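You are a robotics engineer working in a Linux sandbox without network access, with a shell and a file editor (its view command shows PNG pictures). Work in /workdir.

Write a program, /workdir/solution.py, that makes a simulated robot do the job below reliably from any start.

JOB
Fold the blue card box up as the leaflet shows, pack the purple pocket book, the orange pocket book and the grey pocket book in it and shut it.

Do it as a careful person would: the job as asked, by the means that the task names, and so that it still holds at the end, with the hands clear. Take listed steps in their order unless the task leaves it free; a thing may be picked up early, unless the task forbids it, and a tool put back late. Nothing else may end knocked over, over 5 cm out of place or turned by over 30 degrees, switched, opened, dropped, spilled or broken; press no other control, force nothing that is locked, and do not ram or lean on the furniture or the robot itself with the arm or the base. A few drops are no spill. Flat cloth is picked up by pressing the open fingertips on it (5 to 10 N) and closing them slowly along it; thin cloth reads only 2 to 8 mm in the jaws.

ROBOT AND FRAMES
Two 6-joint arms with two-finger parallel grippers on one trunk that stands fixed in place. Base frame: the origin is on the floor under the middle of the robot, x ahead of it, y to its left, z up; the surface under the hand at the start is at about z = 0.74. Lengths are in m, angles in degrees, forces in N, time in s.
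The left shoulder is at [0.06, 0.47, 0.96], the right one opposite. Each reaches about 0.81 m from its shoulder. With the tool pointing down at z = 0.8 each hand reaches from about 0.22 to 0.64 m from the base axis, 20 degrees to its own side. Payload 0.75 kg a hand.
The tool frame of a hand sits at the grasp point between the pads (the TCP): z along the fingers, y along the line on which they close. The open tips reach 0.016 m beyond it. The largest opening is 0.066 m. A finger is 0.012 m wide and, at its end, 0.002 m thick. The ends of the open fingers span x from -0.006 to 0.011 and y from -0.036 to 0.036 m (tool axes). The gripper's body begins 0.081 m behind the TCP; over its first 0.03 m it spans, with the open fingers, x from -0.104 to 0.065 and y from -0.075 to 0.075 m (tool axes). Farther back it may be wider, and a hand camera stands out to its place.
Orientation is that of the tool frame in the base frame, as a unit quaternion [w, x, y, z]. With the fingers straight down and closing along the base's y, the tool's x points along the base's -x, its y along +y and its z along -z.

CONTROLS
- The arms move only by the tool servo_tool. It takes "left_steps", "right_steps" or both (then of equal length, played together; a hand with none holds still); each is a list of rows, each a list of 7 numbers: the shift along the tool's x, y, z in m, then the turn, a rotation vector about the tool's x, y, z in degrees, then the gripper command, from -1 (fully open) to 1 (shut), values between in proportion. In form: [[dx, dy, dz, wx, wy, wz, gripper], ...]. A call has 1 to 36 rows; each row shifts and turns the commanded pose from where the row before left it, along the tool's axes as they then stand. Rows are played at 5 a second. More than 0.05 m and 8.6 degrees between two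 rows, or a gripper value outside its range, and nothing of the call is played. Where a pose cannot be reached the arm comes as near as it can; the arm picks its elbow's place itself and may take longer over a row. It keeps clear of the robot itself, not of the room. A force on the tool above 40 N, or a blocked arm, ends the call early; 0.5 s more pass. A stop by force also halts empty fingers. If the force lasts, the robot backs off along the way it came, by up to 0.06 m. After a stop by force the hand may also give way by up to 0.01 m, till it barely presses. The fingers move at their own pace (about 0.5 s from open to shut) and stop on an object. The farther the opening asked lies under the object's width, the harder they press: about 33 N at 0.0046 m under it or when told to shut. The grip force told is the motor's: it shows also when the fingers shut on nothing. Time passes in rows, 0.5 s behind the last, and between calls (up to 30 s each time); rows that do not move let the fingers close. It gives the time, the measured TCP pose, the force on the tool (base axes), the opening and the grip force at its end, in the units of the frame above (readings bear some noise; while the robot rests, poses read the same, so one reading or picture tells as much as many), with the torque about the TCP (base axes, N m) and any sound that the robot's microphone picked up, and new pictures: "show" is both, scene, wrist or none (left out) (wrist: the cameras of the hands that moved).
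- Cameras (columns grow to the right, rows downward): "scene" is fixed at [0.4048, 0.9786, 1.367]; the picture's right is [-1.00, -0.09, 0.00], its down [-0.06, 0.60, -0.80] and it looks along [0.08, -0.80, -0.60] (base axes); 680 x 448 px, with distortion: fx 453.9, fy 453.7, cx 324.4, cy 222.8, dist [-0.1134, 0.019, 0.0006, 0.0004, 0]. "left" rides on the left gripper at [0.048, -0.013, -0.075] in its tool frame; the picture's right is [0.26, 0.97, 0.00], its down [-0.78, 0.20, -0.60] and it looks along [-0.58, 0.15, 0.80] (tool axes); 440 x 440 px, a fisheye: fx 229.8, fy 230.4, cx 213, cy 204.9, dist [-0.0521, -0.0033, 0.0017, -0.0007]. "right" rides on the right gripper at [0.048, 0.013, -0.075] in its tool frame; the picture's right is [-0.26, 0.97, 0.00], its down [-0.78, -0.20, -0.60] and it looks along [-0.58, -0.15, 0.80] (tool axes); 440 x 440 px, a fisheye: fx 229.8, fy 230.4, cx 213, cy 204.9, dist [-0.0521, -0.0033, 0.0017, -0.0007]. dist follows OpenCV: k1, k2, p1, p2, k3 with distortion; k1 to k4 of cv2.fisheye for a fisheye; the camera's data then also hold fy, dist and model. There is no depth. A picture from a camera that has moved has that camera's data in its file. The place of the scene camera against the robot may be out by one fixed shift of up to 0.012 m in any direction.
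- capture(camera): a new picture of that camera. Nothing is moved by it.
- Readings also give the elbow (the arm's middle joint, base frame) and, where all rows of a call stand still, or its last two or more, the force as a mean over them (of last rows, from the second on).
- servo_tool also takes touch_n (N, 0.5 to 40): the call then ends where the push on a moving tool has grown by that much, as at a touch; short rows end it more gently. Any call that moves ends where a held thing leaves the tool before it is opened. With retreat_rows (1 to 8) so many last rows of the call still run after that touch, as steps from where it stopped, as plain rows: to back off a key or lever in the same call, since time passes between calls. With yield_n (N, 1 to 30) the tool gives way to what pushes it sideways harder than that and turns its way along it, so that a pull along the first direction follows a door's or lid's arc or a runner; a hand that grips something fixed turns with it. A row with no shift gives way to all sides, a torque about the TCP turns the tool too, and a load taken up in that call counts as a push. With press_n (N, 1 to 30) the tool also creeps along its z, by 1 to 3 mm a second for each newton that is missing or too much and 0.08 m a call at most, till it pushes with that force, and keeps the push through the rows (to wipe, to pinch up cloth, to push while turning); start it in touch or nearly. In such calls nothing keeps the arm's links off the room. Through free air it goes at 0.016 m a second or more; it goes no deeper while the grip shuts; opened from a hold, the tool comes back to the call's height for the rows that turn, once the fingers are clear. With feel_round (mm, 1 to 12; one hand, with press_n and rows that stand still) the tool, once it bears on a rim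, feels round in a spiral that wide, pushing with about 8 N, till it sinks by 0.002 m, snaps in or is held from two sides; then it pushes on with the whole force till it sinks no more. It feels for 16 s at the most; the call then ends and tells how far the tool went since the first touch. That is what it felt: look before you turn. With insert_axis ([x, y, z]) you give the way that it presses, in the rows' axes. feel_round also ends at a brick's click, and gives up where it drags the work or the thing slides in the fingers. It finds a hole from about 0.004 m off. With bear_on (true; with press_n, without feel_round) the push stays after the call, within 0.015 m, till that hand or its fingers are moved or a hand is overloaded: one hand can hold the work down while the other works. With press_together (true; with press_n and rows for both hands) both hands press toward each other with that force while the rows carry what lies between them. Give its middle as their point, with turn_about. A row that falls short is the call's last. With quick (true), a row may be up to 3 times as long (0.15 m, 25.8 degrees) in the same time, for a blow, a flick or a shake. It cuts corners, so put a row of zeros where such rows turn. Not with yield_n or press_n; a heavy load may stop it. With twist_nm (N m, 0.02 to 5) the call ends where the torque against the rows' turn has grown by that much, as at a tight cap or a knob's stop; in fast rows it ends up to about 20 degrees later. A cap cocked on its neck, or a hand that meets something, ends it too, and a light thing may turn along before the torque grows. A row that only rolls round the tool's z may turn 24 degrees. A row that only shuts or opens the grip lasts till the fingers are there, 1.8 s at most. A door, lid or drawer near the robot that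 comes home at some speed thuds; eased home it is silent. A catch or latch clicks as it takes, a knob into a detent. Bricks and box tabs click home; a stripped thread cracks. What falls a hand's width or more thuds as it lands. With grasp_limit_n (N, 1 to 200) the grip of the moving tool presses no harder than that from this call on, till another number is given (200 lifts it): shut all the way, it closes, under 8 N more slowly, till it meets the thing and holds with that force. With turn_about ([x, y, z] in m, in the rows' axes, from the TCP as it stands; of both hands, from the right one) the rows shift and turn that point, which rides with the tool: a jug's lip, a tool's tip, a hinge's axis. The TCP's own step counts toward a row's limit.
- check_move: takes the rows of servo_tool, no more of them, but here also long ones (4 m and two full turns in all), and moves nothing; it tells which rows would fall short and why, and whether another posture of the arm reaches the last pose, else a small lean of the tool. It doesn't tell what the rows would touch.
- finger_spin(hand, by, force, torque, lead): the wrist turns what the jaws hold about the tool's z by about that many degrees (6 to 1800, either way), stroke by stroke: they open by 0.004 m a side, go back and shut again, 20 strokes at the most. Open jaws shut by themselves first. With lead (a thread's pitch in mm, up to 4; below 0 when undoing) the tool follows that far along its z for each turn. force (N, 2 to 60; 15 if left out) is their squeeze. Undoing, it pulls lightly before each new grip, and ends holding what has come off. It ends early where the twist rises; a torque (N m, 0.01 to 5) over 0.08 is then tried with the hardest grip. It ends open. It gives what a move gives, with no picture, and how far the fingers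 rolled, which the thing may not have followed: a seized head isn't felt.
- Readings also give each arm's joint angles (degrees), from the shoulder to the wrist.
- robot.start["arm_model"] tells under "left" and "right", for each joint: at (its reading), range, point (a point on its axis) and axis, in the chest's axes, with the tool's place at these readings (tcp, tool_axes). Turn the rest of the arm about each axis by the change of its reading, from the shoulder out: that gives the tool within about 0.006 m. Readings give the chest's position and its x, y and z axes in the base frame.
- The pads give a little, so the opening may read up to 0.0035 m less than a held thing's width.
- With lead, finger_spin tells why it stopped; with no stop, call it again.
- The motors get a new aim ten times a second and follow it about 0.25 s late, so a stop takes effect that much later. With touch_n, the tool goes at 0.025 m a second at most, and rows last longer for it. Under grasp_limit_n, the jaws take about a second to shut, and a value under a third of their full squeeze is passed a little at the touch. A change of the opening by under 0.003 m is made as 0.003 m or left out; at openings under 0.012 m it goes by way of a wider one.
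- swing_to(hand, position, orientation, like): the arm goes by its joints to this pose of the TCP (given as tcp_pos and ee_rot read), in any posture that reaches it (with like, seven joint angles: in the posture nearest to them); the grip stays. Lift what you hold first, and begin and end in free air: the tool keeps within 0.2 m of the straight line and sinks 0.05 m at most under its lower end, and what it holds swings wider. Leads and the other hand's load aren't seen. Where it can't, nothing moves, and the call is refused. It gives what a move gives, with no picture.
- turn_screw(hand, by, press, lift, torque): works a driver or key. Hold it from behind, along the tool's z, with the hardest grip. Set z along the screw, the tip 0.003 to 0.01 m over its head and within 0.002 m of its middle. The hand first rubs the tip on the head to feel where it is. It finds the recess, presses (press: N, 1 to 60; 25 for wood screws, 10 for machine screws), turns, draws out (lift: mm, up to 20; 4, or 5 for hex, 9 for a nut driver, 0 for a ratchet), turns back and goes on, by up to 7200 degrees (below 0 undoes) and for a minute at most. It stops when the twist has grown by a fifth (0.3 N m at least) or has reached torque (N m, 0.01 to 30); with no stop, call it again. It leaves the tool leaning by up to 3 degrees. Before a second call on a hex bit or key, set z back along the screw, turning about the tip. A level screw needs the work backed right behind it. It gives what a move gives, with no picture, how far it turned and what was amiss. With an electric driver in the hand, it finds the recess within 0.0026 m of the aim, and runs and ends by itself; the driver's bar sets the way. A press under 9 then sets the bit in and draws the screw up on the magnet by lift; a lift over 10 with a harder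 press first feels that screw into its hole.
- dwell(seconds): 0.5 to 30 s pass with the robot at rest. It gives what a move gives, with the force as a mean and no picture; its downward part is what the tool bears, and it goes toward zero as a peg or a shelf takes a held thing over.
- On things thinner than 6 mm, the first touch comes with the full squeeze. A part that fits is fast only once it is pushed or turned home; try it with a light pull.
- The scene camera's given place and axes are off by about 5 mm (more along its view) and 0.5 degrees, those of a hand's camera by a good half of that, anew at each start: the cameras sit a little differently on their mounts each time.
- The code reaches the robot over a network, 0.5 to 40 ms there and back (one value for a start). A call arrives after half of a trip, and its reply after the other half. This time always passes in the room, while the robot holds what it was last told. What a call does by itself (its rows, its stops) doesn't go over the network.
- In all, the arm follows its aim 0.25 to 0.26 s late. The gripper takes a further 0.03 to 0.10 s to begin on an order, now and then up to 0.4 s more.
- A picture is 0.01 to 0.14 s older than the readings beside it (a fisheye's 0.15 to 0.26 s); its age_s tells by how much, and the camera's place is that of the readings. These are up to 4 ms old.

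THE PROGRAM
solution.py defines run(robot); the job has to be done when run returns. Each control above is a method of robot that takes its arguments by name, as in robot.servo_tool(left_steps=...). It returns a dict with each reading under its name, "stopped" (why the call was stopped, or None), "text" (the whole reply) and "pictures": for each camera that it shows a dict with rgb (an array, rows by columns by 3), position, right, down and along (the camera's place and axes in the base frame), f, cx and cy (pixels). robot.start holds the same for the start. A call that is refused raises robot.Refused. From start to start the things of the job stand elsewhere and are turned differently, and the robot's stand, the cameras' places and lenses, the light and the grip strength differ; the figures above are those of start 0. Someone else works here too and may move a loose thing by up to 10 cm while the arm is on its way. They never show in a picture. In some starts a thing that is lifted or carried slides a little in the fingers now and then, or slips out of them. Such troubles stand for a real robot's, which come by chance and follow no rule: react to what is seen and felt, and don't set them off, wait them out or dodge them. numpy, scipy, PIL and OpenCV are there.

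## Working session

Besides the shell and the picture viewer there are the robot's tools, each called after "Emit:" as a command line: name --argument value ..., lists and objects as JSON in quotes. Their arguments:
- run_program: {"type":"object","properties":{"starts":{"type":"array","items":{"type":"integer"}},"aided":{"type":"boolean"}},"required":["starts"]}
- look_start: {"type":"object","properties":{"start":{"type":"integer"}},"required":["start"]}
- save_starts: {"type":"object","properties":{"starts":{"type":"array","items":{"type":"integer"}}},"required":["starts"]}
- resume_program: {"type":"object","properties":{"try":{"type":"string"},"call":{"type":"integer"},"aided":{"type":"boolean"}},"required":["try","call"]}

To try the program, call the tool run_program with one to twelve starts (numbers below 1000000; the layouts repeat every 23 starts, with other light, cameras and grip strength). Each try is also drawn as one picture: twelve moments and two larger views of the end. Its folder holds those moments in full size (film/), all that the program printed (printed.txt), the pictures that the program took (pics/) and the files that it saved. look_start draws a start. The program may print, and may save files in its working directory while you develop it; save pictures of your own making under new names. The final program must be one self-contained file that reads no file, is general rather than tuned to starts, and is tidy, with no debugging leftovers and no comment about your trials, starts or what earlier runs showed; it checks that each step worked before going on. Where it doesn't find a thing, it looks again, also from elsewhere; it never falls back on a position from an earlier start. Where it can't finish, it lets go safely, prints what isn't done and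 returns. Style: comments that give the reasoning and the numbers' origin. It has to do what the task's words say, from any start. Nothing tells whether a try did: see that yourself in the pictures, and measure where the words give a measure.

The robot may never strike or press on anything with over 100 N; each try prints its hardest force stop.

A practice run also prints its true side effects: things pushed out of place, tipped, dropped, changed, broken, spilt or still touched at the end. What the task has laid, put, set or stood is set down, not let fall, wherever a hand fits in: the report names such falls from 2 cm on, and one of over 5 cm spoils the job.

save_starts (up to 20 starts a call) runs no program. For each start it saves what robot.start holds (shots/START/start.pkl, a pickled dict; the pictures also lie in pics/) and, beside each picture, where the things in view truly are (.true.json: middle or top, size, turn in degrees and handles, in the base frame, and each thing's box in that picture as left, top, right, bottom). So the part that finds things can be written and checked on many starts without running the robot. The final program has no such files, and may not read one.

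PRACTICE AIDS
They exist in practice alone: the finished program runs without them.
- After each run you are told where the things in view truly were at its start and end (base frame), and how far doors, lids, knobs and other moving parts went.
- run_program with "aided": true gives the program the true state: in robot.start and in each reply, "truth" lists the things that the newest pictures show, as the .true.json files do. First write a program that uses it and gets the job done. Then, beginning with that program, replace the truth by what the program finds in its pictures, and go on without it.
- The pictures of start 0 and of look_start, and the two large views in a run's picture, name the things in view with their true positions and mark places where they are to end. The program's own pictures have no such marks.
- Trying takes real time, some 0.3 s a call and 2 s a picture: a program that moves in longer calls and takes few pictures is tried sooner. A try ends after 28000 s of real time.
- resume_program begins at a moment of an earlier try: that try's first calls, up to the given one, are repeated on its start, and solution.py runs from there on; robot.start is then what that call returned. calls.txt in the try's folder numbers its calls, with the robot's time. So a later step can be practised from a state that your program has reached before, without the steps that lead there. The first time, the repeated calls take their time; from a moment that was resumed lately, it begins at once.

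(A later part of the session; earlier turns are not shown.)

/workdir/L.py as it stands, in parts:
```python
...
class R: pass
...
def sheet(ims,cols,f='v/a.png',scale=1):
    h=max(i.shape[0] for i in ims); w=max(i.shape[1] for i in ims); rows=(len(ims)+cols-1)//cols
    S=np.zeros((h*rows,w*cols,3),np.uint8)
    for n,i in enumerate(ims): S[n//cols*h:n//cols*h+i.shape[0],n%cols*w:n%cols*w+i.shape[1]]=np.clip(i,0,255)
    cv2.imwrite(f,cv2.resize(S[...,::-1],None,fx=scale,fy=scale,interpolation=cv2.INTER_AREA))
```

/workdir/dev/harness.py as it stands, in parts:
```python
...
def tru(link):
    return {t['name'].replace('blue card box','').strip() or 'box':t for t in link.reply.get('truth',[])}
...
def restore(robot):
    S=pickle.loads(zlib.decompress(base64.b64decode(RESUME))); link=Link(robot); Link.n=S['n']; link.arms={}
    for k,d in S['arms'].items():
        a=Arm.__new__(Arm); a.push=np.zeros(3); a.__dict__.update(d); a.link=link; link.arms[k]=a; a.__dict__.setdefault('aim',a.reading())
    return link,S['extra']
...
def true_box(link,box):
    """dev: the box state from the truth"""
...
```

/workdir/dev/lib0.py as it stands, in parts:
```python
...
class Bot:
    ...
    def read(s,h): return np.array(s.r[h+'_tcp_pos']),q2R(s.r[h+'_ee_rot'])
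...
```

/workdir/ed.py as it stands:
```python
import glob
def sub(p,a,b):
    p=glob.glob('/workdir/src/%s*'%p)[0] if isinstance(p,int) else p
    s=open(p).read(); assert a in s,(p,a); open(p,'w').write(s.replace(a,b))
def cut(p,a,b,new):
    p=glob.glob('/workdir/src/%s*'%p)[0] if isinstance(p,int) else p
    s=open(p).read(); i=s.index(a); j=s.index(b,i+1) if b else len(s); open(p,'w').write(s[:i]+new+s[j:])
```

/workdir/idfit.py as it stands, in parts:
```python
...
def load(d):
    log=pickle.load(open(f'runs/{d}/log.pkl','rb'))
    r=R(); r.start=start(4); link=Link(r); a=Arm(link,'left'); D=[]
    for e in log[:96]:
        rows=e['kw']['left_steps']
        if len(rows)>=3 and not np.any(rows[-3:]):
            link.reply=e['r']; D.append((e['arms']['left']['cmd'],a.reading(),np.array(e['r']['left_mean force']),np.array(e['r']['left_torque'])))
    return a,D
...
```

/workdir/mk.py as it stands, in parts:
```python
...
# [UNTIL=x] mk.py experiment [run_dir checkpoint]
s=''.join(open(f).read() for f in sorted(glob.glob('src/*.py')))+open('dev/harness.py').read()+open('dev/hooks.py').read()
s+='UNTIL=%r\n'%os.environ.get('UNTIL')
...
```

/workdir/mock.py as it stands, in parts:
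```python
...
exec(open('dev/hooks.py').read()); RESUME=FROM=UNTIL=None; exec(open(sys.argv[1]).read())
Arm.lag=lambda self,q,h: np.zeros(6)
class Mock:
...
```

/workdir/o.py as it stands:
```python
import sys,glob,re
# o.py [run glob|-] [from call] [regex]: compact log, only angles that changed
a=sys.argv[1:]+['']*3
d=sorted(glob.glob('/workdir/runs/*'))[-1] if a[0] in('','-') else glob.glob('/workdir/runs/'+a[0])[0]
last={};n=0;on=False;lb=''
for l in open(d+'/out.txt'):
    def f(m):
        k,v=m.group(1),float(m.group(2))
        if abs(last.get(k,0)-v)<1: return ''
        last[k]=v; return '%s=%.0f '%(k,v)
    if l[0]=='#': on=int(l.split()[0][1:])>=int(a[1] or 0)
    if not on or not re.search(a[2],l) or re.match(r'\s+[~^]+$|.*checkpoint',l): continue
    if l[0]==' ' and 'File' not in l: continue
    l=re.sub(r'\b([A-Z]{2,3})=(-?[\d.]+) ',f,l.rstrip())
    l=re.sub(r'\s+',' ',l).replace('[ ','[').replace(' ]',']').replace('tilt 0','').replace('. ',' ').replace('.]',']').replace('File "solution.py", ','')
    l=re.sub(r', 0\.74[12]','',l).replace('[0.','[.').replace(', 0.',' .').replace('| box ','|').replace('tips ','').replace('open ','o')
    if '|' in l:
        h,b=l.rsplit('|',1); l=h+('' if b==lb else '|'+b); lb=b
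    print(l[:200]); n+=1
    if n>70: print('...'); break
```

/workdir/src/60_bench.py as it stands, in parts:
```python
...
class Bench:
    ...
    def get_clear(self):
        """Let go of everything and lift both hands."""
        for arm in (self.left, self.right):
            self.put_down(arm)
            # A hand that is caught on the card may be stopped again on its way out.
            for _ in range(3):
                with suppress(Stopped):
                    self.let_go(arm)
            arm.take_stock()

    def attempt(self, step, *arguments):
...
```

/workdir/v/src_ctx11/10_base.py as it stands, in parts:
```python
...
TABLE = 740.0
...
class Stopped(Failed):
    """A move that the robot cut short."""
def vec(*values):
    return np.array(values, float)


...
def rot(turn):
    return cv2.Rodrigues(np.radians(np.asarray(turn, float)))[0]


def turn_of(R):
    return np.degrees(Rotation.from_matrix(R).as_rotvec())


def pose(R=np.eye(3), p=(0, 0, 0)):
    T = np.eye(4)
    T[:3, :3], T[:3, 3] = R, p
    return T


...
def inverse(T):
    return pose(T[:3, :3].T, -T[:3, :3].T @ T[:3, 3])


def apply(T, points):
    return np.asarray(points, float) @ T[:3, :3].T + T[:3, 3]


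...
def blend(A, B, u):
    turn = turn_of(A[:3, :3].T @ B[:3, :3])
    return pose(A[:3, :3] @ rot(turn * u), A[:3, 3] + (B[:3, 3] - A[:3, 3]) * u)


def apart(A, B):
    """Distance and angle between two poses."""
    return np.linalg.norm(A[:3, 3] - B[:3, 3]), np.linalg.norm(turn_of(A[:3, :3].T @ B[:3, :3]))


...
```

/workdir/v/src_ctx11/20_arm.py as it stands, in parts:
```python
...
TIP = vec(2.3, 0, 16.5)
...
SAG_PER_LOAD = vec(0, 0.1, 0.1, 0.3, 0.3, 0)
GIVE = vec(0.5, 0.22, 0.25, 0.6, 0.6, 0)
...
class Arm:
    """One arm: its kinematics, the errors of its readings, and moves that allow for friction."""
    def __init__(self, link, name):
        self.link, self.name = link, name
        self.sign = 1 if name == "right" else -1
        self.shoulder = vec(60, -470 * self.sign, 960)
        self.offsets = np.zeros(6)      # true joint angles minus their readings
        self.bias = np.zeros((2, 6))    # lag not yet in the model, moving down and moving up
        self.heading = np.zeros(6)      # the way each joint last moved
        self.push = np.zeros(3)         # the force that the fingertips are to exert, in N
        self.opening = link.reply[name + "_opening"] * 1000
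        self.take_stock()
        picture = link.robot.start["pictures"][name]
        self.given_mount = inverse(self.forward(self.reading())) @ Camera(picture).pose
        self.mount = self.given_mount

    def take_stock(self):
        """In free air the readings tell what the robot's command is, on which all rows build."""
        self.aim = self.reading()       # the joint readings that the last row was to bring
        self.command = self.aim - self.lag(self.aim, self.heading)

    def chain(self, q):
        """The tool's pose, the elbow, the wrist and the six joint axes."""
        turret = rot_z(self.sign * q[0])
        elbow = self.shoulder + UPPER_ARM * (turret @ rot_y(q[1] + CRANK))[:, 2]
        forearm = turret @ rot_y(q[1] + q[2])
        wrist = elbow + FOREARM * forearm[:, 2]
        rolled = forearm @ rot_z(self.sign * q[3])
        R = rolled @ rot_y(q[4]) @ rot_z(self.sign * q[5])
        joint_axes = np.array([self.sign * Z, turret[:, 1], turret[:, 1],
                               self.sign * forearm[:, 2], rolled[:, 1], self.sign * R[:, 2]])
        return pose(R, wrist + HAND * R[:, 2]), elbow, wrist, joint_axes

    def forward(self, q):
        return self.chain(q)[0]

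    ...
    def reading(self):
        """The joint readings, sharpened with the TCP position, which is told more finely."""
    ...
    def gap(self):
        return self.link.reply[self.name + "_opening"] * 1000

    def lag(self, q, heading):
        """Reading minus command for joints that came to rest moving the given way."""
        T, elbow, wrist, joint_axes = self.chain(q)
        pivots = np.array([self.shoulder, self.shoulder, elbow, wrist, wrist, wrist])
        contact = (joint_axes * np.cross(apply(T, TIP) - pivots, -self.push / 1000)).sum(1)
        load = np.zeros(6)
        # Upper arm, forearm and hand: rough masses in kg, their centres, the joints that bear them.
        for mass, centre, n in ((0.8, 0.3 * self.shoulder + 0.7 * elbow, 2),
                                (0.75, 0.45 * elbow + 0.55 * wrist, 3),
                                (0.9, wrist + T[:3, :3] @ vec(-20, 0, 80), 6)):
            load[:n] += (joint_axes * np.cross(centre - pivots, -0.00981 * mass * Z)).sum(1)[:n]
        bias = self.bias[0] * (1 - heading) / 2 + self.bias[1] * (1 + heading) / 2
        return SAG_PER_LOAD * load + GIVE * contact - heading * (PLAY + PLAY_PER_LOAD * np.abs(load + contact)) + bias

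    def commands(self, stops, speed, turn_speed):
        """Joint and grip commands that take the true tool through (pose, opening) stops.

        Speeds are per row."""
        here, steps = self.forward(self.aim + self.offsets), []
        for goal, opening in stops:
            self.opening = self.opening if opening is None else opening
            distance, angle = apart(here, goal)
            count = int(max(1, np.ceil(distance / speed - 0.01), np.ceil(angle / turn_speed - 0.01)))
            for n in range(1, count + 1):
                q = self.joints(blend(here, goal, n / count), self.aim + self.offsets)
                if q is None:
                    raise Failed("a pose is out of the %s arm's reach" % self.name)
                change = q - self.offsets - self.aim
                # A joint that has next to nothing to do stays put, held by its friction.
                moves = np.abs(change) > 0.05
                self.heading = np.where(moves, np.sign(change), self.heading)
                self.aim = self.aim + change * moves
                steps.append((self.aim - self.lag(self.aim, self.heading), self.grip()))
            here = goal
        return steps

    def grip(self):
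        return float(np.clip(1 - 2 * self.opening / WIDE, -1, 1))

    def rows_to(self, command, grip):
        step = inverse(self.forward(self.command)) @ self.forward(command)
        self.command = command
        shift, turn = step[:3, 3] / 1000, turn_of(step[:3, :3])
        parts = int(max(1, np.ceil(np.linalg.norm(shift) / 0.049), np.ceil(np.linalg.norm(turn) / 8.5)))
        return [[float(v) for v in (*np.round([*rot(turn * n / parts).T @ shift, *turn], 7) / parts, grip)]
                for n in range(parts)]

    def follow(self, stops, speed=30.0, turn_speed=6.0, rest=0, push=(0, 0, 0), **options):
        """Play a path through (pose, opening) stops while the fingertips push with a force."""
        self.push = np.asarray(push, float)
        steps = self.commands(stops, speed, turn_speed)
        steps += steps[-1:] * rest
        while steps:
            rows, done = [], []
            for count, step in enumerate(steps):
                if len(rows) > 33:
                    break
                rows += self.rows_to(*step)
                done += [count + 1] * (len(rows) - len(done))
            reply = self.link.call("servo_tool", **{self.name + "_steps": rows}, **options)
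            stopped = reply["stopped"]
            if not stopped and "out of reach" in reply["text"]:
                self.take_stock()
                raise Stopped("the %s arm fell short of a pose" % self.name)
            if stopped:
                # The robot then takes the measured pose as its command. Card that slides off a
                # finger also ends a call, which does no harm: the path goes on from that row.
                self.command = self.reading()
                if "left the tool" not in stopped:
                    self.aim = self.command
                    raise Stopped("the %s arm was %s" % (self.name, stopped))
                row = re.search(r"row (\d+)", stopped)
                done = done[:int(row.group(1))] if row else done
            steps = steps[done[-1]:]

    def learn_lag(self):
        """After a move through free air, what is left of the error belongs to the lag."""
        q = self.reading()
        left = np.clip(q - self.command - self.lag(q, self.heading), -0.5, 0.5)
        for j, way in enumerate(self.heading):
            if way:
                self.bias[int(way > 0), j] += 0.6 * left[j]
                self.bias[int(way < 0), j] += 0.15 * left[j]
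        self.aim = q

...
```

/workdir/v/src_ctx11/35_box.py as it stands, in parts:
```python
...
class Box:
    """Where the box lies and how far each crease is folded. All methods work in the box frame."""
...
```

```bash
cd /workdir && cat > dr.py <<'E'
exec(open('L.py').read()); import sys
import numpy as np
ims=[]
for g in sys.argv[1:]:
    d=glob.glob('runs/'+g)[0]; LOG=pickle.load(open(d+'/log.pkl','rb')); link=R(); link.reply={}
    im=np.full((300,1100,3),255,np.uint8); cv2.line(im,(0,150),(1100,150),(0,0,0))
    for k in (-2,-1,1,2): cv2.line(im,(0,150+50*k),(1100,150+50*k),(220,220,220))
    for k in range(100,1100,100): cv2.line(im,(k,0),(k,300),(220,220,220))
    for e in LOG:
        link.reply={**link.reply,**e['r']}
        arm=Arm.__new__(Arm); arm.__dict__.update(e['arms']['left']['all']); arm.link=link; arm.bias=np.zeros((2,6))
        if e['r'].get('stopped'): cv2.line(im,(e['n'],0),(e['n'],30),(0,0,0))
        if 'left_steps' in e['kw'] and apply(arm.pose(),TIP)[2]>TABLE+65 and not arm.push.any():
            q=arm.reading(); D=arm.forward(q-arm.lag(q,arm.heading))@inverse(arm.forward(arm.command))
            for v,c in zip(turn_of(D[:3,:3]),((255,0,0),(0,160,0),(0,0,255))): cv2.circle(im,(e['n'],int(150-50*v)),1,c,-1)
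    ims.append(im)
sheet(ims,1)
E
python3 dr.py 085_start0 080_start11
```

```text
(no output)
```

View /workdir/v/a.png

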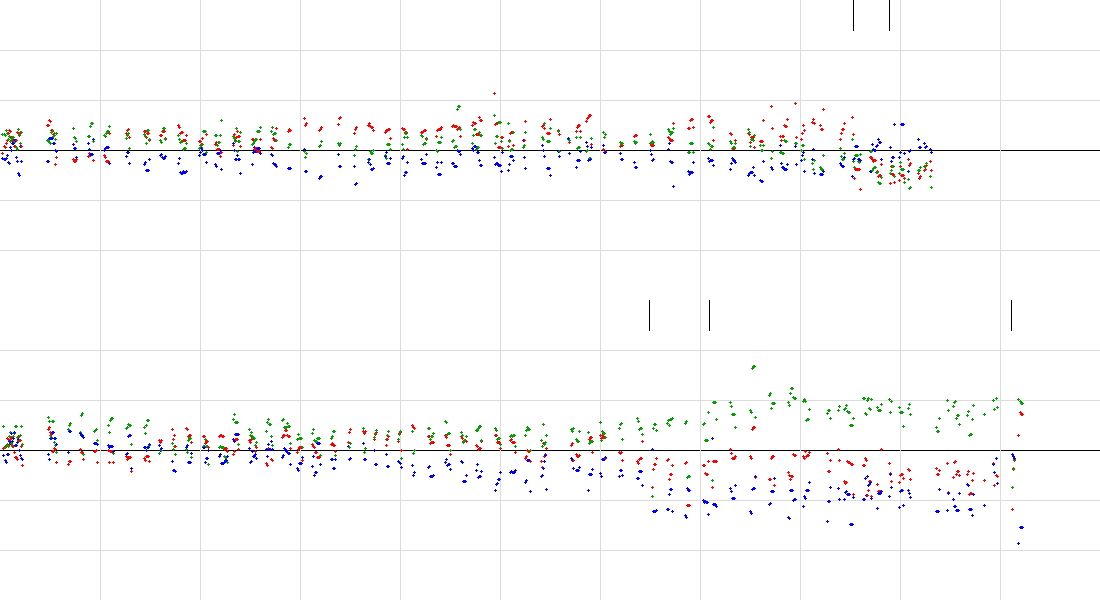

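```bash
cd /workdir && sed -n 70p runs/085_start0/calls.txt | cut -c1-300; cat > dr2.py <<'E'
exec(open('L.py').read()); import sys
for g in sys.argv[1:]:
    d=glob.glob('runs/'+g)[0]; LOG=pickle.load(open(d+'/log.pkl','rb')); link=R(); link.reply={}; rows=[]
    for e in LOG:
        link.reply={**link.reply,**e['r']}
        arm=Arm.__new__(Arm); arm.__dict__.update(e['arms']['left']['all']); arm.link=link; arm.bias=np.zeros((2,6))
        if 'left_steps' in e['kw'] and apply(arm.pose(),TIP)[2]>TABLE+65 and not arm.push.any():
            q=arm.reading(); A=arm.forward(q-arm.lag(q,arm.heading)); C=arm.forward(arm.command)
            rows.append((e['n'],*(A-C)[:3,3],*turn_of(A[:3,:3]@C[:3,:3].T)))
    rows=np.array(rows); print(g,[e['n'] for e in LOG if e['r'].get('stopped')])
    for a in range(0,1000,70):
        m=rows[(rows[:,0]>=a)&(rows[:,0]<a+70)]
        if len(m): print(a,m[:,1:4].mean(0).round(1),m[:,4:].mean(0).round(1),'sd',m[:,1:4].std(0).round(1))
E
python3 dr2.py 085_start0 085_start11
```

```text
70 150.9 s dwell
085_start0 [853, 889]
0 [-0.8  0.6 -2.3] [ 0.2  0.2 -0.1] sd [1.  0.8 1. ]
70 [-0.4 -0.1 -1.3] [-0.   0.3 -0. ] sd [0.5 0.9 0.8]
140 [ 0.   2.  -2.5] [ 0.3  0.2 -0.2] sd [0.7 0.7 0.7]
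210 [ 0.   0.7 -1. ] [ 0.1  0.3 -0.1] sd [0.6 0.6 0.8]
280 [ 0.7  0.2 -3. ] [ 0.5  0.1 -0.4] sd [0.7 0.7 1. ]
350 [ 0.2  0.1 -4.4] [ 0.4  0.  -0.3] sd [0.4 0.5 0.8]
420 [-0.1 -0.9 -7.2] [ 0.4  0.2 -0.2] sd [1.  0.7 2. ]
490 [-0.3 -1.5 -7. ] [ 0.3  0.3 -0.2] sd [0.8 0.8 2.2]
560 [-0.  -0.2 -7.6] [ 0.3  0.1 -0.1] sd [0.6 0.8 0.9]
630 [ -0.7   1.8 -10.2] [ 0.3  0.2 -0.3] sd [0.9 1.3 1. ]
700 [ -0.    3.1 -11.4] [ 0.3  0.1 -0.4] sd [1.4 1.1 1.6]
770 [ -0.3   4.8 -12.2] [ 0.5 -0.1 -0.3] sd [1.4 0.8 1.8]
840 [ 0.6  0.2 -0.1] [-0.3 -0.3 -0.1] sd [1.3 2.2 5.9]
910 [ 1.1 -0.3  3.4] [-0.4 -0.5  0.1] sd [0.8 0.6 0.7]
085_start11 [559, 562, 623, 624]
0 [-0.2  0.4 -1.9] [0.1 0.3 0.1] sd [1.1 1.3 1. ]
70 [-1.9  0.  -1.9] [-0.2  0.4  0.2] sd [0.7 0.6 0.9]
140 [-0.7  2.4 -2.2] [0.3 0.1 0.1] sd [1.  1.1 1.4]
210 [-2.3  1.1 -1.9] [0.1 0.4 0.2] sd [1.3 1.4 0.8]
280 [-3.5 -0.5 -1.2] [-0.2  0.3  0.3] sd [0.9 1.3 1.1]
350 [-3.6 -2.3 -1. ] [-0.2  0.3  0.4] sd [0.8 0.9 0.9]
420 [-2.9 -3.8 -1.2] [-0.1  0.2  0.5] sd [1.4 0.9 0.8]
490 [-1.9 -4.3  0.6] [-0.   0.1  0.5] sd [0.9 1.2 1.3]
560 [-3.6 -0.  -2.1] [ 0.4  0.6 -0. ] sd [1.6 1.2 2.4]
630 [ 0.6 -1.4  4.4] [-0.5 -0.6  0. ] sd [1.1 0.8 1.1]
700 [ 1.3 -0.6  4.4] [-0.4 -0.5 -0.1] sd [0.6 1.  1. ]
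```

```bash
cd /workdir && cat > dr3.py <<'E'
exec(open('L.py').read()); import sys
H={'none':lambda r:r,'r4,2':lambda r:np.r_[r[:3].round(4),r[3:].round(2)],'r4,1':lambda r:np.r_[r[:3].round(4),r[3:].round(1)],'r5,3':lambda r:np.r_[r[:3].round(5),r[3:].round(3)],
'f32':lambda r:r.astype(np.float32).astype(float),'dead':lambda r:np.r_[r[:3]*(np.linalg.norm(r[:3])>1e-4),r[3:]*(np.linalg.norm(r[3:])>0.05)]}
for g in sys.argv[1:]:
    d=glob.glob('runs/'+g)[0]; LOG=pickle.load(open(d+'/log.pkl','rb')); link=R(); link.reply={}; D=[]
    for e in LOG:
        if e['r'].get('stopped'): break
        link.reply={**link.reply,**e['r']}
        arm=Arm.__new__(Arm); arm.__dict__.update(e['arms']['left']['all']); arm.link=link; arm.bias=np.zeros((2,6))
        if 'left_steps' in e['kw']:
            q=arm.reading(); D.append((e['n'],np.array(e['kw']['left_steps'])[:,:6],arm.forward(q-arm.lag(q,arm.heading)) if apply(arm.pose(),TIP)[2]>TABLE+65 and not arm.push.any() else None,arm.forward(arm.command)))
    for k,h in H.items():
        C=D[0][3]; res=[]
        for n,rows,A,_ in D[1:]:
            for r in rows: r=h(r); C=C@pose(rot(r[3:]),r[:3]*1000)
            if A is not None: res.append((*(A-C)[:3,3],*turn_of(A[:3,:3]@C[:3,:3].T)))
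        print(g,k,np.std(res,0).round(2),(C-D[-1][3])[:3,3])
E
python3 dr3.py 085_start0 085_start11; sed -n 68p runs/085_start0/calls.txt | cut -c1-300
```

```text
085_start0 none [0.97 1.95 4.13 0.22 0.2  0.2 ] [ 0. -0. -0.]
085_start0 r4,2 [0.79 0.92 1.44 0.22 0.18 0.17] [ 0.64  3.   -8.56]
085_start0 r4,1 [ 5.83 10.49 15.61  3.21  0.85  1.7 ] [-12.25  12.81  26.32]
085_start0 r5,3 [0.95 1.9  4.24 0.22 0.2  0.2 ] [-0.15  0.27  0.34]
085_start0 f32 [0.97 1.95 4.13 0.22 0.2  0.2 ] [ 0. -0. -0.]
085_start0 dead [3.57 2.3  5.32 0.61 0.37 0.63] [-10.33  -0.03   3.58]
085_start11 none [1.57 2.47 1.33 0.24 0.19 0.24] [-0. -0.  0.]
085_start11 r4,2 [1.13 1.19 1.14 0.24 0.18 0.18] [-0.81 -4.79  2.83]
085_start11 r4,1 [5.35 2.34 3.55 0.58 1.   0.89] [-6.94 -2.17 -1.59]
085_start11 r5,3 [1.59 2.43 1.37 0.24 0.19 0.24] [ 0.18 -0.17 -0.26]
085_start11 f32 [1.57 2.47 1.33 0.24 0.19 0.24] [-0. -0.  0.]
085_start11 dead [1.84 3.19 1.92 0.32 0.55 0.24] [ 4.64 -0.2   0.71]
68 143.7 s servo_tool
```

```bash
cd /workdir && cat > dr4.py <<'E'
exec(open('L.py').read()); import sys
def step(r): r=np.array(r); return pose(rot(r[3:6].round(2)),r[:3].round(4)*1000)
for d in sorted(glob.glob('runs/0[78]*')):
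    if not glob.glob(d+'/log.pkl'): continue
    LOG=pickle.load(open(d+'/log.pkl','rb')); link=R(); link.reply={}; D=[]
    for e in LOG:
        link.reply={**link.reply,**e['r']}
        if 'left_steps' not in e['kw'] or 'all' not in e['arms']['left']: continue
        arm=Arm.__new__(Arm); arm.__dict__.update(e['arms']['left']['all']); arm.link=link; arm.bias=np.zeros((2,6)); q=arm.reading()
        free=apply(arm.pose(),TIP)[2]>TABLE+65 and not arm.push.any(); A=arm.forward(q-arm.lag(q,arm.heading)); arm.push=np.zeros(3)
        D.append(dict(n=e['n'],rows=e['kw']['left_steps'],A=A if free else None,C=arm.forward(arm.command),stop=e['r'].get('stopped'),R=arm.forward(q),R0=arm.forward(q-arm.lag(q,np.zeros(6)))))
    for i,s in enumerate(D):
        if not s['stop']: continue
        M=np.eye(4); est=[]
        for t in D[i+1:]:
            if t['stop'] or len(est)>25: break
            for r in t['rows']: M=M@step(r)
            if t['A'] is not None: est.append(t['A']@inverse(M))
        if len(est)<5: continue
        f=lambda B:np.mean([np.r_[(E-B)[:3,3],turn_of(E[:3,:3]@B[:3,:3].T)] for E in est],0).round(1)
        print(d[5:],s['n'],'left' if 'left the tool' in s['stop'] else s['stop'][30:50],'R',f(s['R']),'R0',f(s['R0']))
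E
python3 dr4.py | tail -32
```

```text
072_start2 464 left R [ 0.9 -1.6  3.2 -0.4 -0.3  0.1] R0 [-1.9  1.4 -1.5  0.2  0.3  0.1]
080_start0 533 the force on the too R [ 2.3 -2.9  3.8 -0.6 -0.5 -0.3] R0 [-0.6 -0.1 -1.8  0.1  0.2 -0.3]
080_start0 573 left R [ 1.8 -2.8  3.5 -0.7 -0.4  0. ] R0 [-1.4  0.1 -2.1 -0.1  0.3  0. ]
080_start11 649 the force on the too R [ 2.9 -4.  10.7 -0.8 -1.   0. ] R0 [-0.7 -0.3 -2.1  0.2  0.   0. ]
080_start11 709 the force on the too R [ 1.6 -2.2  6.9 -0.6 -0.6  0.4] R0 [-2.5  1.6 -4.7  0.4  0.4  0.4]
080_start11 1011 the force on the too R [ 2.4 -1.7  3.7 -0.5 -0.4 -0.1] R0 [ 0.   1.3 -2.8  0.4  0.2 -0.2]
082_start0 157 left R [ 2.7  2.1  2.9  0.5 -0.7 -0. ] R0 [-1.   2.7 -3.   0.7  0.2 -0. ]
085_start0 853 left R [ 1.8 -1.3  2.1 -0.4 -0.4  0. ] R0 [-0.8  1.  -2.   0.2  0.3  0. ]
085_start0 889 left R [ 1.8 -2.1  2.8 -0.5 -0.5  0.1] R0 [-1.   0.3 -1.6  0.1  0.2  0.1]
085_start11 562 the force on the too R [ 0.8 -1.9  1.9 -0.3 -0.3 -0.1] R0 [-2.   1.  -4.2  0.4  0.4 -0.1]
085_start11 624 left R [ 2.1 -2.1  4.6 -0.4 -0.6  0.1] R0 [-1.2  1.1 -2.3  0.3  0.2  0. ]
085_start12 465 left R [ 2.3 -2.1  4.4 -0.7 -0.5 -0.3] R0 [-0.6  1.8 -2.6  0.2  0.1 -0.3]
085_start19 111 the force on the too R [ 2.2 -3.3  3.2 -0.9 -0.7  0.2] R0 [-0.5 -0.  -4.5 -0.1 -0.   0.2]
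085_start19 978 the force on the too R [ 0.1 -2.7  3.6 -1.  -0.1  0.3] R0 [-1.3  0.7 -4.2 -0.   0.3  0.3]
085_start21 565 left R [ 0.7 -2.5  3.1 -0.6 -0.1  0.1] R0 [-2.   0.5 -1.7  0.1  0.5  0.1]
085_start21 853 left R [ 1.3 -2.3  8.4 -0.8 -0.5 -0.1] R0 [-1.   0.6 -1.7  0.2  0.3 -0.1]
```

```bash
cd /workdir && cat > t2.py <<'E'
from ed import *
sub(20,'''        self.heading = np.zeros(6)      # the way each joint last moved
        self.push = np.zeros(3)         # the force that the fingertips are to exert, in N
''','')
cut(20,'''    def take_stock(self):''','''    def chain(''','''    def take_stock(self):
        """Reckon the robot's command, on which all rows build. At the start and after a stop, it is
        the pose from which the arm has just settled."""
        self.aim = self.reading()                  # the joint readings that the last row was to bring
        self.heading = vec(0, 0.4, 0.4, 0, 0, 0)   # the way each joint last moved
        self.checks = 0                            # how often this reckoning has been checked since
        self.command = self.aim - self.lag(self.aim)
        self.sent = self.forward(self.command)

''')
sub(20,'''    def lag(self, q, heading):
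        """Reading minus command for joints that came to rest moving the given way."""
''','''    def lag(self, q, push=(0, 0, 0)):
        """Reading minus command for joints that have come to rest while the fingertips push with a force."""
''')
sub(20,"-self.push / 1000","-vec(*push) / 1000")
sub(20,'''        bias = self.bias[0] * (1 - heading) / 2 + self.bias[1] * (1 + heading) / 2
        return SAG_PER_LOAD * load + GIVE * contact - heading * (''','''        bias = self.bias[0] * (1 - self.heading) / 2 + self.bias[1] * (1 + self.heading) / 2
        return SAG_PER_LOAD * load + GIVE * contact - self.heading * (''')
sub(20,"def commands(self, stops, speed, turn_speed):","def commands(self, stops, speed, turn_speed, push):")
sub(20,"self.aim - self.lag(self.aim, self.heading), self.grip()","self.aim - self.lag(self.aim, push), self.grip()")
cut(20,'''    def rows_to(''','''        steps += steps[-1:] * rest''','''    def rows_to(self, command, grip):
        """The robot rounds each row to 0.1 mm and 0.01 degrees; unless that is tracked, the command drifts."""
        self.command, goal, rows = command, self.forward(command), []
        distance, angle = apart(self.sent, goal)
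        for parts in np.arange(max(1, np.ceil(distance / 49), np.ceil(angle / 8.5)), 0, -1):
            step = inverse(self.sent) @ blend(self.sent, goal, 1 / parts)
            shift, turn = step[:3, 3].round(1), turn_of(step[:3, :3]).round(2)
            self.sent = self.sent @ pose(rot(turn), shift)
            rows.append([float(v) for v in (*shift / 1000, *turn, grip)])
        return rows

    def follow(self, stops, speed=30.0, turn_speed=6.0, rest=0, push=(0, 0, 0), **options):
        """Play a path through (pose, opening) stops while the fingertips push with a force."""
        steps = self.commands(stops, speed, turn_speed, push)
''')
sub(20,'''                # The robot then takes the measured pose as its command. Card that slides off a
                # finger also ends a call, which does no harm: the path goes on from that row.
                self.command = self.reading()
                if "left the tool" not in stopped:
                    self.aim = self.command
                    raise Stopped("the %s arm was %s" % (self.name, stopped))
''','''                planned = self.aim, self.heading
                self.take_stock()
                if "left the tool" not in stopped:
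                    raise Stopped("the %s arm was %s" % (self.name, stopped))
                # Card that slides off a finger also ends a call, which does no harm: the path goes on from that row.
                self.aim, self.heading = planned
''')
sub(20,'''        """After a move through free air, what is left of the error belongs to the lag."""
        q = self.reading()
        left = np.clip(q - self.command - self.lag(q, self.heading), -0.5, 0.5)
''','''        """After moves through free air, the mean error belongs to the reckoned command and the rest to the lag."""
        q = self.reading()
        self.checks += 1
        self.command = self.command + (q - self.command - self.lag(q)) / self.checks
        self.sent = self.forward(self.command)
        left = np.clip(q - self.command - self.lag(q), -0.5, 0.5)
''')
sub(60,"            arm.take_stock()\n","            arm.learn_lag()\n")
sub('mock.py',"Arm.lag=lambda self,q,h: np.zeros(6)","Arm.lag=lambda self,q,h=0: np.zeros(6)")
sub('dev/harness.py',"a.__dict__.setdefault('aim',a.reading())","a.__dict__.setdefault('sent',a.forward(a.command)); a.__dict__.setdefault('checks',20)")
E
python3 t2.py; python3 o.py 085_start0 752 | cut -c1-150
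```

```text
#752 see 1.00 145 err [.3 3.5] -0.5 wt-5 iw+6 fl-2 lw-2 LS=92 RS=91 LBE=87 RBE=88 WT=95 IW=84 FL=56 LW=93 RW=93 |[.289 .261] -100 
#757 purple 0.84 [279 -120] err [0 -1] 0
#762 purple 0.86 [281 -122] err [2 -3] 0
#770 carry left gap 53.3 h 70 tilt [0 -15]
#783 purple 0.68 [312 314] err [3 -2] -2
#786 orange 0.80 [383 -41] err [3 -2] -1
#794 carry left gap 53.3 h 70 tilt [0 10]
#803 orange 0.81 [291 203] err [3 -2] 1
#817 grey 0.86 [367 -147] err [-2 -2] -2
#822 grey 0.88 [371 -149] err [2 -4] 0
#830 carry left gap 53.3 h 44 tilt [0 -40]
#843 grey 0.83 [386 38] err [3 -3] 0
#851 carry left gap 53.3 h 70 tilt [0 0]
#857 grey 0.08 [354 128] err [49 -126] -24
#859 grey 0.40 [308 253] err [3 -1] 0
#877 grey [(0.73, 308, 253), (0.67, 308, 256), (0.23, 745, 90), (0.24, 187, -265)]
#880 grey 0.71 [309 252] err [4 -2] 0
#888 carry left gap 53.3 h 44 tilt [0 0]
#893 grey 0.71 [309 245] err [4 -1] 0
#898 carry left gap 55.9 h 58 tilt [0 0]
#903 grey 0.72 [309 240] err [3 -2] 0
#907 carry left gap 58.1 h 63 tilt [0 0]
#910 grey 0.72 [311 237] err [3 -1] 0
#917 carry left gap 57.3 h 63 tilt [0 0]
#920 grey 0.72 [312 232] err [3 -2] 0
#923 carry left gap 58.8 h 68 tilt [0 0]
#926 grey 0.71 [314 230] err [3 -1] -2
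#929 carry left gap 56.6 h 68 tilt [0 0]
#931 Traceback (most recent call last):
 line 1976, in run
 line 2034, in main
 line 1809, in pack
 line 1300, in bring
<run_path>.Failed: the grey book does not get to its place
```

```bash
cd /workdir && cat > tb.py <<'E'
# tb.py run colour a-b: fingertips and a book in the true box frame
exec(open('L.py').read()); import sys
d=glob.glob('runs/'+sys.argv[1])[0]; LOG=pickle.load(open(d+'/log.pkl','rb')); link=R(); link.reply={}
rng=[tuple(map(int,a.split('-'))) for a in sys.argv[3:]]
for e in LOG:
    link.reply={**link.reply,**e['r']}
    if any(a<=e['n']<=b for a,b in rng):
        nm='right' if 'right_steps' in e['kw'] else 'left'
        arm=Arm.__new__(Arm); arm.__dict__.update(e['arms'][nm]['all']); arm.link=link
        B=true_box(link,Box(np.eye(4))).place; t=tru(link).get(sys.argv[2]+' pocket book')
        print(e['n'],nm[0],len(e['kw'].get(nm+'_steps',[])),apply(inverse(B)@arm.pose(),TIP).round(),'o%.1f'%arm.gap(),link.reply[nm+'_grasp_force'],t and (apply(inverse(B),np.array(t['centre'])*1000).round().tolist(),t.get('tilt')),B[:2,3].round(),(e['r'].get('stopped') or '')[:60])
E
python3 tb.py 085_start0 orange 793-803;  python3 tb.py 085_start0 orange 808-812;  python3 tb.py 085_start0 grey 849-856 887-890
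```

```text
793 l 3 [287. 144.   4.] o65.9 0.1 ([287.0, 141.0, 8.0], 0) [290. 268.] 
794 l 6 [288. 145.   3.] o53.3 19.5 ([285.0, 141.0, 9.0], 0) [290. 268.] 
795 l 5 [285. 145.  80.] o53.3 19.4 ([284.0, 141.0, 85.0], 0) [290. 268.] 
796 l 29 [62. 12. 71.] o53.3 19.6 ([61.0, 11.0, 77.0], 0) [290. 268.] 
797 l 5 [57. 10. 11.] o53.3 19.9 ([55.0, 9.0, 17.0], 1) [290. 266.] 
798 l 1 [62. 12. 18.] o53.3 19.6 ([60.0, 10.0, 21.0], 1) [290. 266.] 
799 l 3 [59. 10. 10.] o53.3 19.9 ([57.0, 8.0, 11.0], 0) [290. 265.] 
800 l 3 [54.  9. 11.] o59.2 0.1 ([53.0, 8.0, 11.0], 0) [289. 259.] 
801 l 4 [ 59.  15. 107.] o59.2 0.1 ([53.0, 8.0, 11.0], 0) [289. 259.] 
802 l 2 [ 52.  12. 157.] o65.9 0.0 ([53.0, 8.0, 11.0], 0) [289. 259.] 
803 l 1 [ 51.  11. 157.] o65.9 0.0 ([53.0, 8.0, 11.0], 0) [289. 259.] 
808 l 1 [-3.  8. 21.] o26.3 0.1 ([53.0, 8.0, 11.0], 0) [289. 259.] 
809 l 1 [-1. 11. 26.] o26.3 0.1 ([53.0, 8.0, 11.0], 0) [289. 259.] 
810 l 3 [-3.  8.  6.] o26.3 0.0 ([53.0, 8.0, 11.0], 0) [289. 259.] 
811 l 11 [-1.  7.  5.] o62.2 0.1 ([64.0, 9.0, 11.0], 0) [289. 259.] 
812 l 4 [  2.  15. 105.] o62.2 0.1 ([64.0, 9.0, 11.0], 0) [289. 259.] 
849 l 1 [200. 131.  30.] o65.9 0.1 ([197.0, 125.0, 8.0], 0) [298. 259.] 
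850 l 4 [203. 131.   6.] o65.9 0.1 ([197.0, 125.0, 8.0], 0) [298. 259.] 
851 l 6 [203. 130.   6.] o53.3 19.2 ([197.0, 127.0, 9.0], 0) [298. 259.] 
852 l 5 [201. 127.  74.] o53.3 19.2 ([196.0, 124.0, 76.0], 0) [298. 259.] 
853 l 18 [-0. 17. 70.] o5.6 0.0 ([2.0, 16.0, 11.0], 0) [289. 259.] stopped in row 18 (left hand): the held thing left the tool;
854 l 2 [  4.  18. 114.] o30.0 0.1 ([2.0, 16.0, 11.0], 0) [289. 259.] 
855 l 15 [106.  76. 172.] o65.9 0.1 ([-2.0, 16.0, 11.0], 0) [289. 255.] 
856 l 1 [106.  76. 172.] o65.9 0.2 ([-2.0, 16.0, 11.0], 0) [289. 255.] 
887 l 4 [ 6. 24. 20.] o64.8 0.2 ([2.0, 16.0, 11.0], 0) [289. 259.] 
888 l 6 [10. 25. 19.] o53.3 17.8 ([9.0, 19.0, 11.0], 0) [289. 259.] 
889 l 3 [ 9. 29. 52.] o18.1 0.0 ([10.0, 18.0, 11.0], 0) [289. 259.] stopped in row 3 (left hand): the held thing left the tool; 
890 l 3 [  6.  27. 113.] o30.0 0.1 ([10.0, 18.0, 11.0], 0) [289. 259.] 
```

```bash
cd /workdir && ls v | head -60; grep -il leaflet *.py dev/* v/*.txt *.md 2>/dev/null | head; python3 -c "
import json
for t in json.load(open('shots/0/pics/000_scene.true.json'))['things']: print(t['name'],end='; ')"; python3 tb.py 085_start21 grey 851-854; python3 o.py 085_start21 850 | head -9
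```

```text
70_holder.py
a.png
b.png
m1.txt
m2.txt
mock.txt
pack_backstop.py
src_ctx10
src_ctx11
src_ctx9
blue card box; purple pocket book; blue card box inside; orange pocket book; grey pocket book; letter i block; blue card box back wall; blue card box front wall; blue card box left side; blue card box wall top; blue card box left back ear; blue card box right side; blue card box inner wall; blue card box left front ear; blue card box lid; blue card box right back ear; 851 l 4 [216. 103.   3.] o65.9 0.0 ([219.0, 104.0, 8.0], 0) [308. 271.] 
852 l 6 [215. 102.   1.] o53.0 17.8 ([219.0, 101.0, 9.0], 0) [308. 271.] 
853 l 5 [217. 105.  67.] o19.9 0.0 ([222.0, 103.0, 8.0], 0) [308. 271.] stopped in row 5 (left hand): the held thing left the tool; 
854 l 2 [219. 106.  99.] o29.6 0.0 ([222.0, 103.0, 8.0], 0) [308. 271.] 
#852 carry left gap 53.0 h 70 tilt [0 0]
#857 grey 0.80 [378 38] err [1 2] 0
#865 carry left gap 53.0 h 70 tilt [0 0]
#874 grey 0.66 [306 271] err [0 1] 1
#877 see 0.97 166 err [-1.5 0.4] 0.3 lbe-3 wt-5 iw+6 LS=91 RS=90 LFE=90 RFE=90 LBE=88 RBE=87 FW=89 WT=95 IW=84 |[.299 .269] -97 
#877 slide [331.99 241.73] -74
#888 see 0.95 175 err [-1.6 1.2] 0.3 lbe-3 wt-5 iw+6 |[.326 .239] -76 
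#900 hold [89.7 -52 50.2] [89.7 -52 50.2] o0.0 14.9 F [3 -1 20] 
#909 grip [73.2 229.9 23.7] [73.2 231.9 23.7] o2.0 26.3 F [4 7 -1] FL=88 RW=92 
```

```bash
cd /workdir && cat > t1.py <<'E'
import glob,cv2,numpy as np
best=[]
for f in glob.glob('runs/00[0-9]*/pics/*_left.png')+glob.glob('runs/00[0-9]*/pics/*_right.png'):
    im=cv2.imread(f).astype(int); w=((im.min(-1)>170)&(np.ptp(im,axis=-1)<35)).astype(np.uint8)
    best.append((w[60:300,60:380].sum(),f))
best.sort(reverse=True); print(best[:4])
cv2.imwrite('v/a.png',cv2.resize(cv2.imread(best[0][1])[20:330,20:420],None,fx=2,fy=2,interpolation=cv2.INTER_CUBIC))
E
python3 t1.py
```

```text
[]Traceback (most recent call last):
  File "/workdir/t1.py", line 7, in <module>
    cv2.imwrite('v/a.png',cv2.resize(cv2.imread(best[0][1])[20:330,20:420],None,fx=2,fy=2,interpolation=cv2.INTER_CUBIC))
                                                ~~~~^^^
IndexError: list index out of range
```

View /workdir/v/a.png

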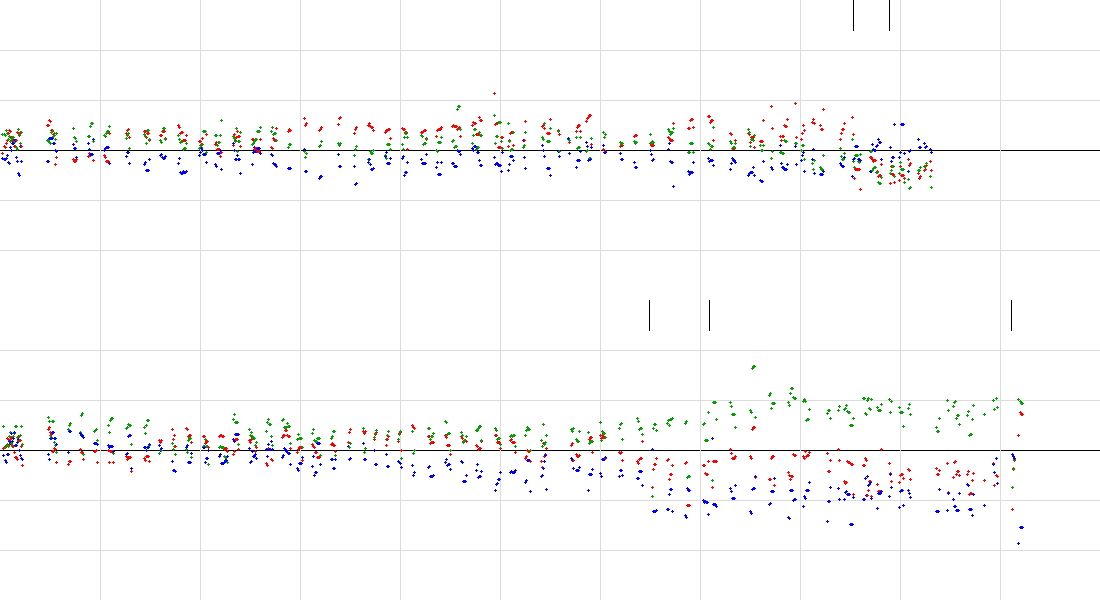

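```bash
cd /workdir && ls runs | head -3; du -sh runs; df -h . | tail -1; sed -i "s#runs/00\[0-9\]\*/pics/\*_left#runs/085_start[01]*/pics/*_left#; s#runs/00\[0-9\]\*#runs/08*#" t1.py && python3 t1.py
```

```text
003_start0
004_start0
004_start13
2.4G	runs
/dev/vda        252G  3.9G   78G   5% /
[(np.uint64(4492), 'runs/085_start11/pics/036_right.png'), (np.uint64(4486), 'runs/082_start21/pics/054_right.png'), (np.uint64(4476), 'runs/080_start21/pics/054_right.png'), (np.uint64(4466), 'runs/085_start21/pics/054_right.png')]
```

View /workdir/v/a.png

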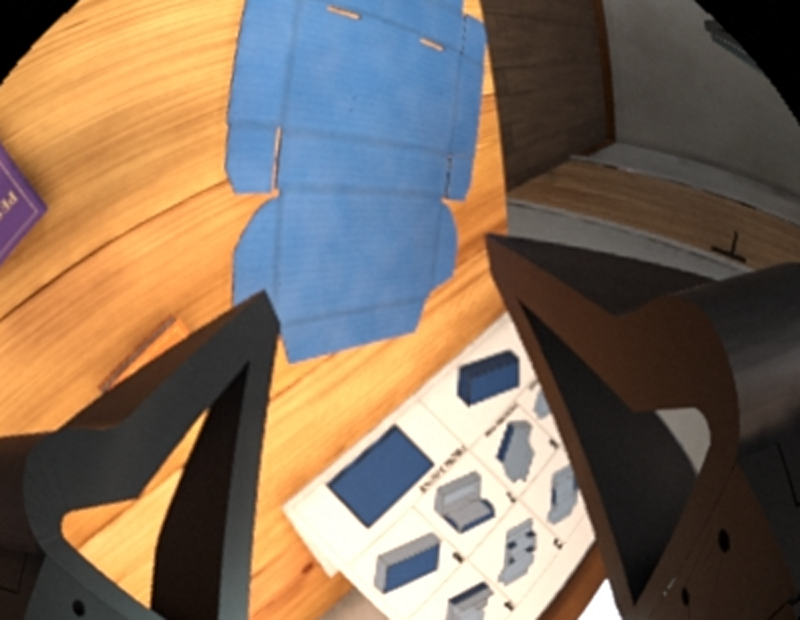

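```bash
cd /workdir && cat > t1.py <<'E'
import glob,cv2,numpy as np
best=[]
for f in glob.glob('runs/0[0-7]*/pics/0[0-5]*_[lr]*.png')+glob.glob('runs/085*/pics/*_[lr]*.png'):
    im=cv2.imread(f).astype(int); w=((im.min(-1)>150)&(np.ptp(im,axis=-1)<60)).astype(np.uint8)
    k=cv2.morphologyEx(w,cv2.MORPH_CLOSE,np.ones((25,25)))&(im.sum(-1)<260)&(im[...,0]>im[...,2]+25)
    best.append((int(k.sum()),f))
best.sort(reverse=True); print(best[:4])
cv2.imwrite('v/a.png',cv2.resize(cv2.imread(best[0][1])[::-1,::-1],None,fx=2,fy=2,interpolation=cv2.INTER_CUBIC))
E
python3 t1.py; ls *.png 2>/dev/null
```

```text
[(1949, 'runs/085_start11/pics/355_left.png'), (1928, 'runs/085_start11/pics/573_left.png'), (1841, 'runs/085_start11/pics/112_left.png'), (1736, 'runs/085_start11/pics/091_left.png')]
```

View /workdir/v/a.png

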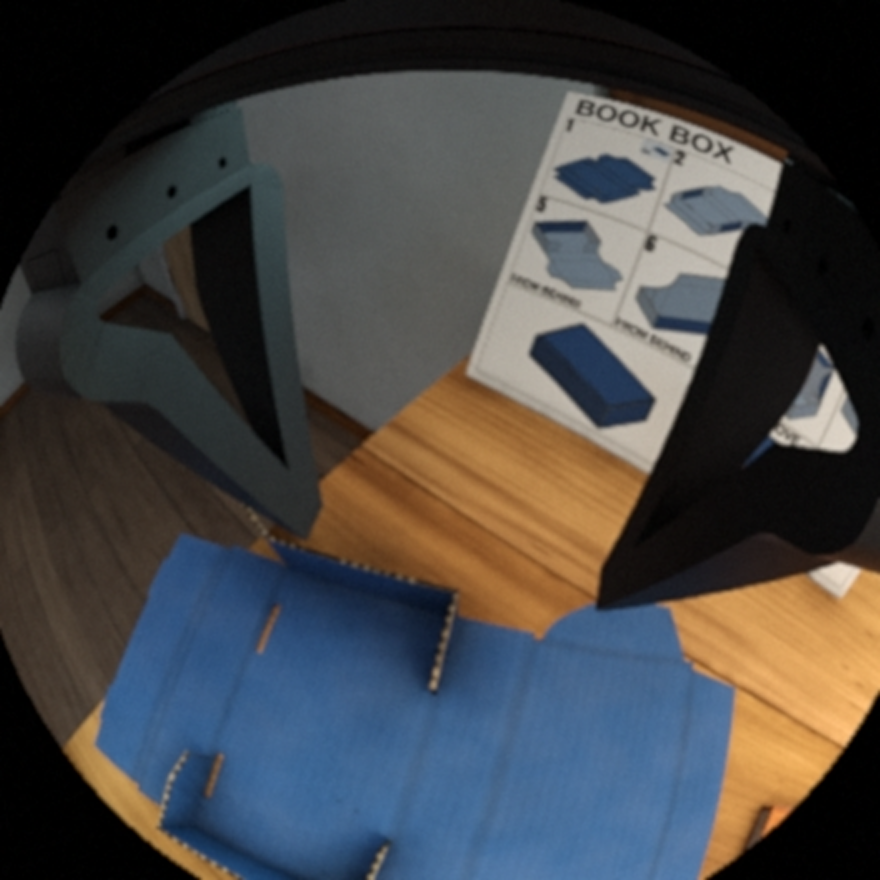

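```bash
cd /workdir && python3 o.py 085_start21 909 | head -44 | cut -c1-170;  grep -a "was blo" runs/085_start21/out.txt | cut -c1-300
```

```text
#909 grip [73.2 229.9 23.7] [73.2 231.9 23.7] o2.0 26.3 F [4 7 -1] RS=90 RFE=90 RBE=87 FW=90 WT=95 IW=84 FL=88 RW=92 |[.326 .239] -76 
#911 lift [72.1 115.4 176.2] [72.1 117.3 176.9] o2.0 26.1 F [7 6 -2] BW=61 LID=11 FL=39 
#915 behind [73.1 159.1 59.3] [72.8 225 59.2] o65.9 0.1 F [1 2 2] BW=28 LID=0 FL=59 
#917 push [72.5 -67.6 117.4] [73.1 -1.7 117.9] o65.9 0.0 F [1 2 4] RBE=90 BW=90 LID=44 
#919 over [73.6 -49.7 132.4] [73.4 -2.9 116.4] o49.5 0.1 F [-4 -2 1] LID=46 
#920 tuck 147 [72.2 -56.3 109.1] [72.3 -10.9 104.3] o45.6 0.3 F [5 3 -0] LID=55 
#921 tuck 149 [72.5 -54.2 99.9] [72.6 -11.4 103] o42.9 0.6 F [5 2 -1] LID=57 FL=74 
#922 tuck 151 [72.5 -46.7 92.3] [72.2 -8.3 101.3] o39.4 0.4 F [4 -1 0] RBE=89 BW=83 LID=66 FL=85 
#923 tuck 152 -1.5 [72.6 -44.2 87] [72.3 -11.2 100] o35.5 1.5 F [1 -4 4] LID=67 FL=97 
#924 tuck 154 -1.6 [72.7 -43.5 80.3] [72.7 -14.3 95.9] o33.1 1.2 F [-0 -3 4] LID=70 FL=104 RW=91 
#925 tuck 156 -1.8 [72.6 -44.4 76.5] [72.5 -16.1 92.9] o32.8 1.4 F [-1 -3 4] BW=84 LID=71 FL=105 
#926 tuck 160 -2.2 [72.5 -46.5 69.2] [72.5 -19.1 87.3] o32.8 1.1 F [0 -2 3] LID=74 
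#927 tuck 164 -2.3 [72.3 -49.5 60.5] [72.2 -22.7 80] o33.1 1.4 F [-0 -4 3] BW=86 LID=78 FL=102 
#929 the right arm was stopped in row 10 (right hand): the arm was blocked; the commanded pose is now the measured one
#941 see 0.55 0 err [-39.5 31.3] 9.8 lbe-3 wt-5 iw+6 bw+42 lid-36 fl+24 rw+2 LS=91 LFE=90 LBE=88 BW=46 LID=40 FL=62 LW=91 |[.28 .138] -80 
#941 see 0.93 125 err [-0.8 1.8] 0.9 lbe-3 wt-5 iw+6 bw+4 lid-3 fl-35 rw+2 
#941 slide [341.85 184.29] -79
#956 see 0.82 0 err [-1.7 1.8] -0.9 lbe-3 rbe-2 wt-5 iw+6 bw+17 lid-5 fl-35 rw+2 RBE=88 BW=33 LID=42 |[.337 .176] -80 
#956 see 0.82 0 err [-1.7 1.8] -0.9 lbe-3 rbe-2 wt-5 iw+6 bw+17 lid-5 fl-35 rw+2 
#959 see 0.71 0 err [-0.6 34.3] 1.1 lbe-3 rbe-2 wt-5 iw+6 bw+17 lid-5 fl-35 rw+2 
#959 see 0.75 0 err [-38.3 43.6] -88.9 lbe-3 rbe-2 wt-5 iw+6 bw+17 lid-5 fl-35 rw+2 
#962 see 0.69 0 err [-2.4 36.8] -0.9 lbe-3 rbe-2 wt-5 iw+6 bw+17 lid-5 fl-35 rw+2 
#962 see 0.84 0 err [26.8 39.9] 91.1 lbe-3 rbe-2 wt-5 iw+6 bw+17 lid-5 fl-35 rw+2 
#962 Traceback (most recent call last):
 line 1976, in run
 line 2034, in main
 line 1909, in shut
 line 1196, in attempt
 line 1869, in close_lid
 line 1641, in hold
 line 1351, in reach
 line 1151, in see
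<run_path>.Failed: the box does not look as it should

#929 the right arm was stopped in row 10 (right hand): the arm was blocked; the commanded pose is now the measured one
```

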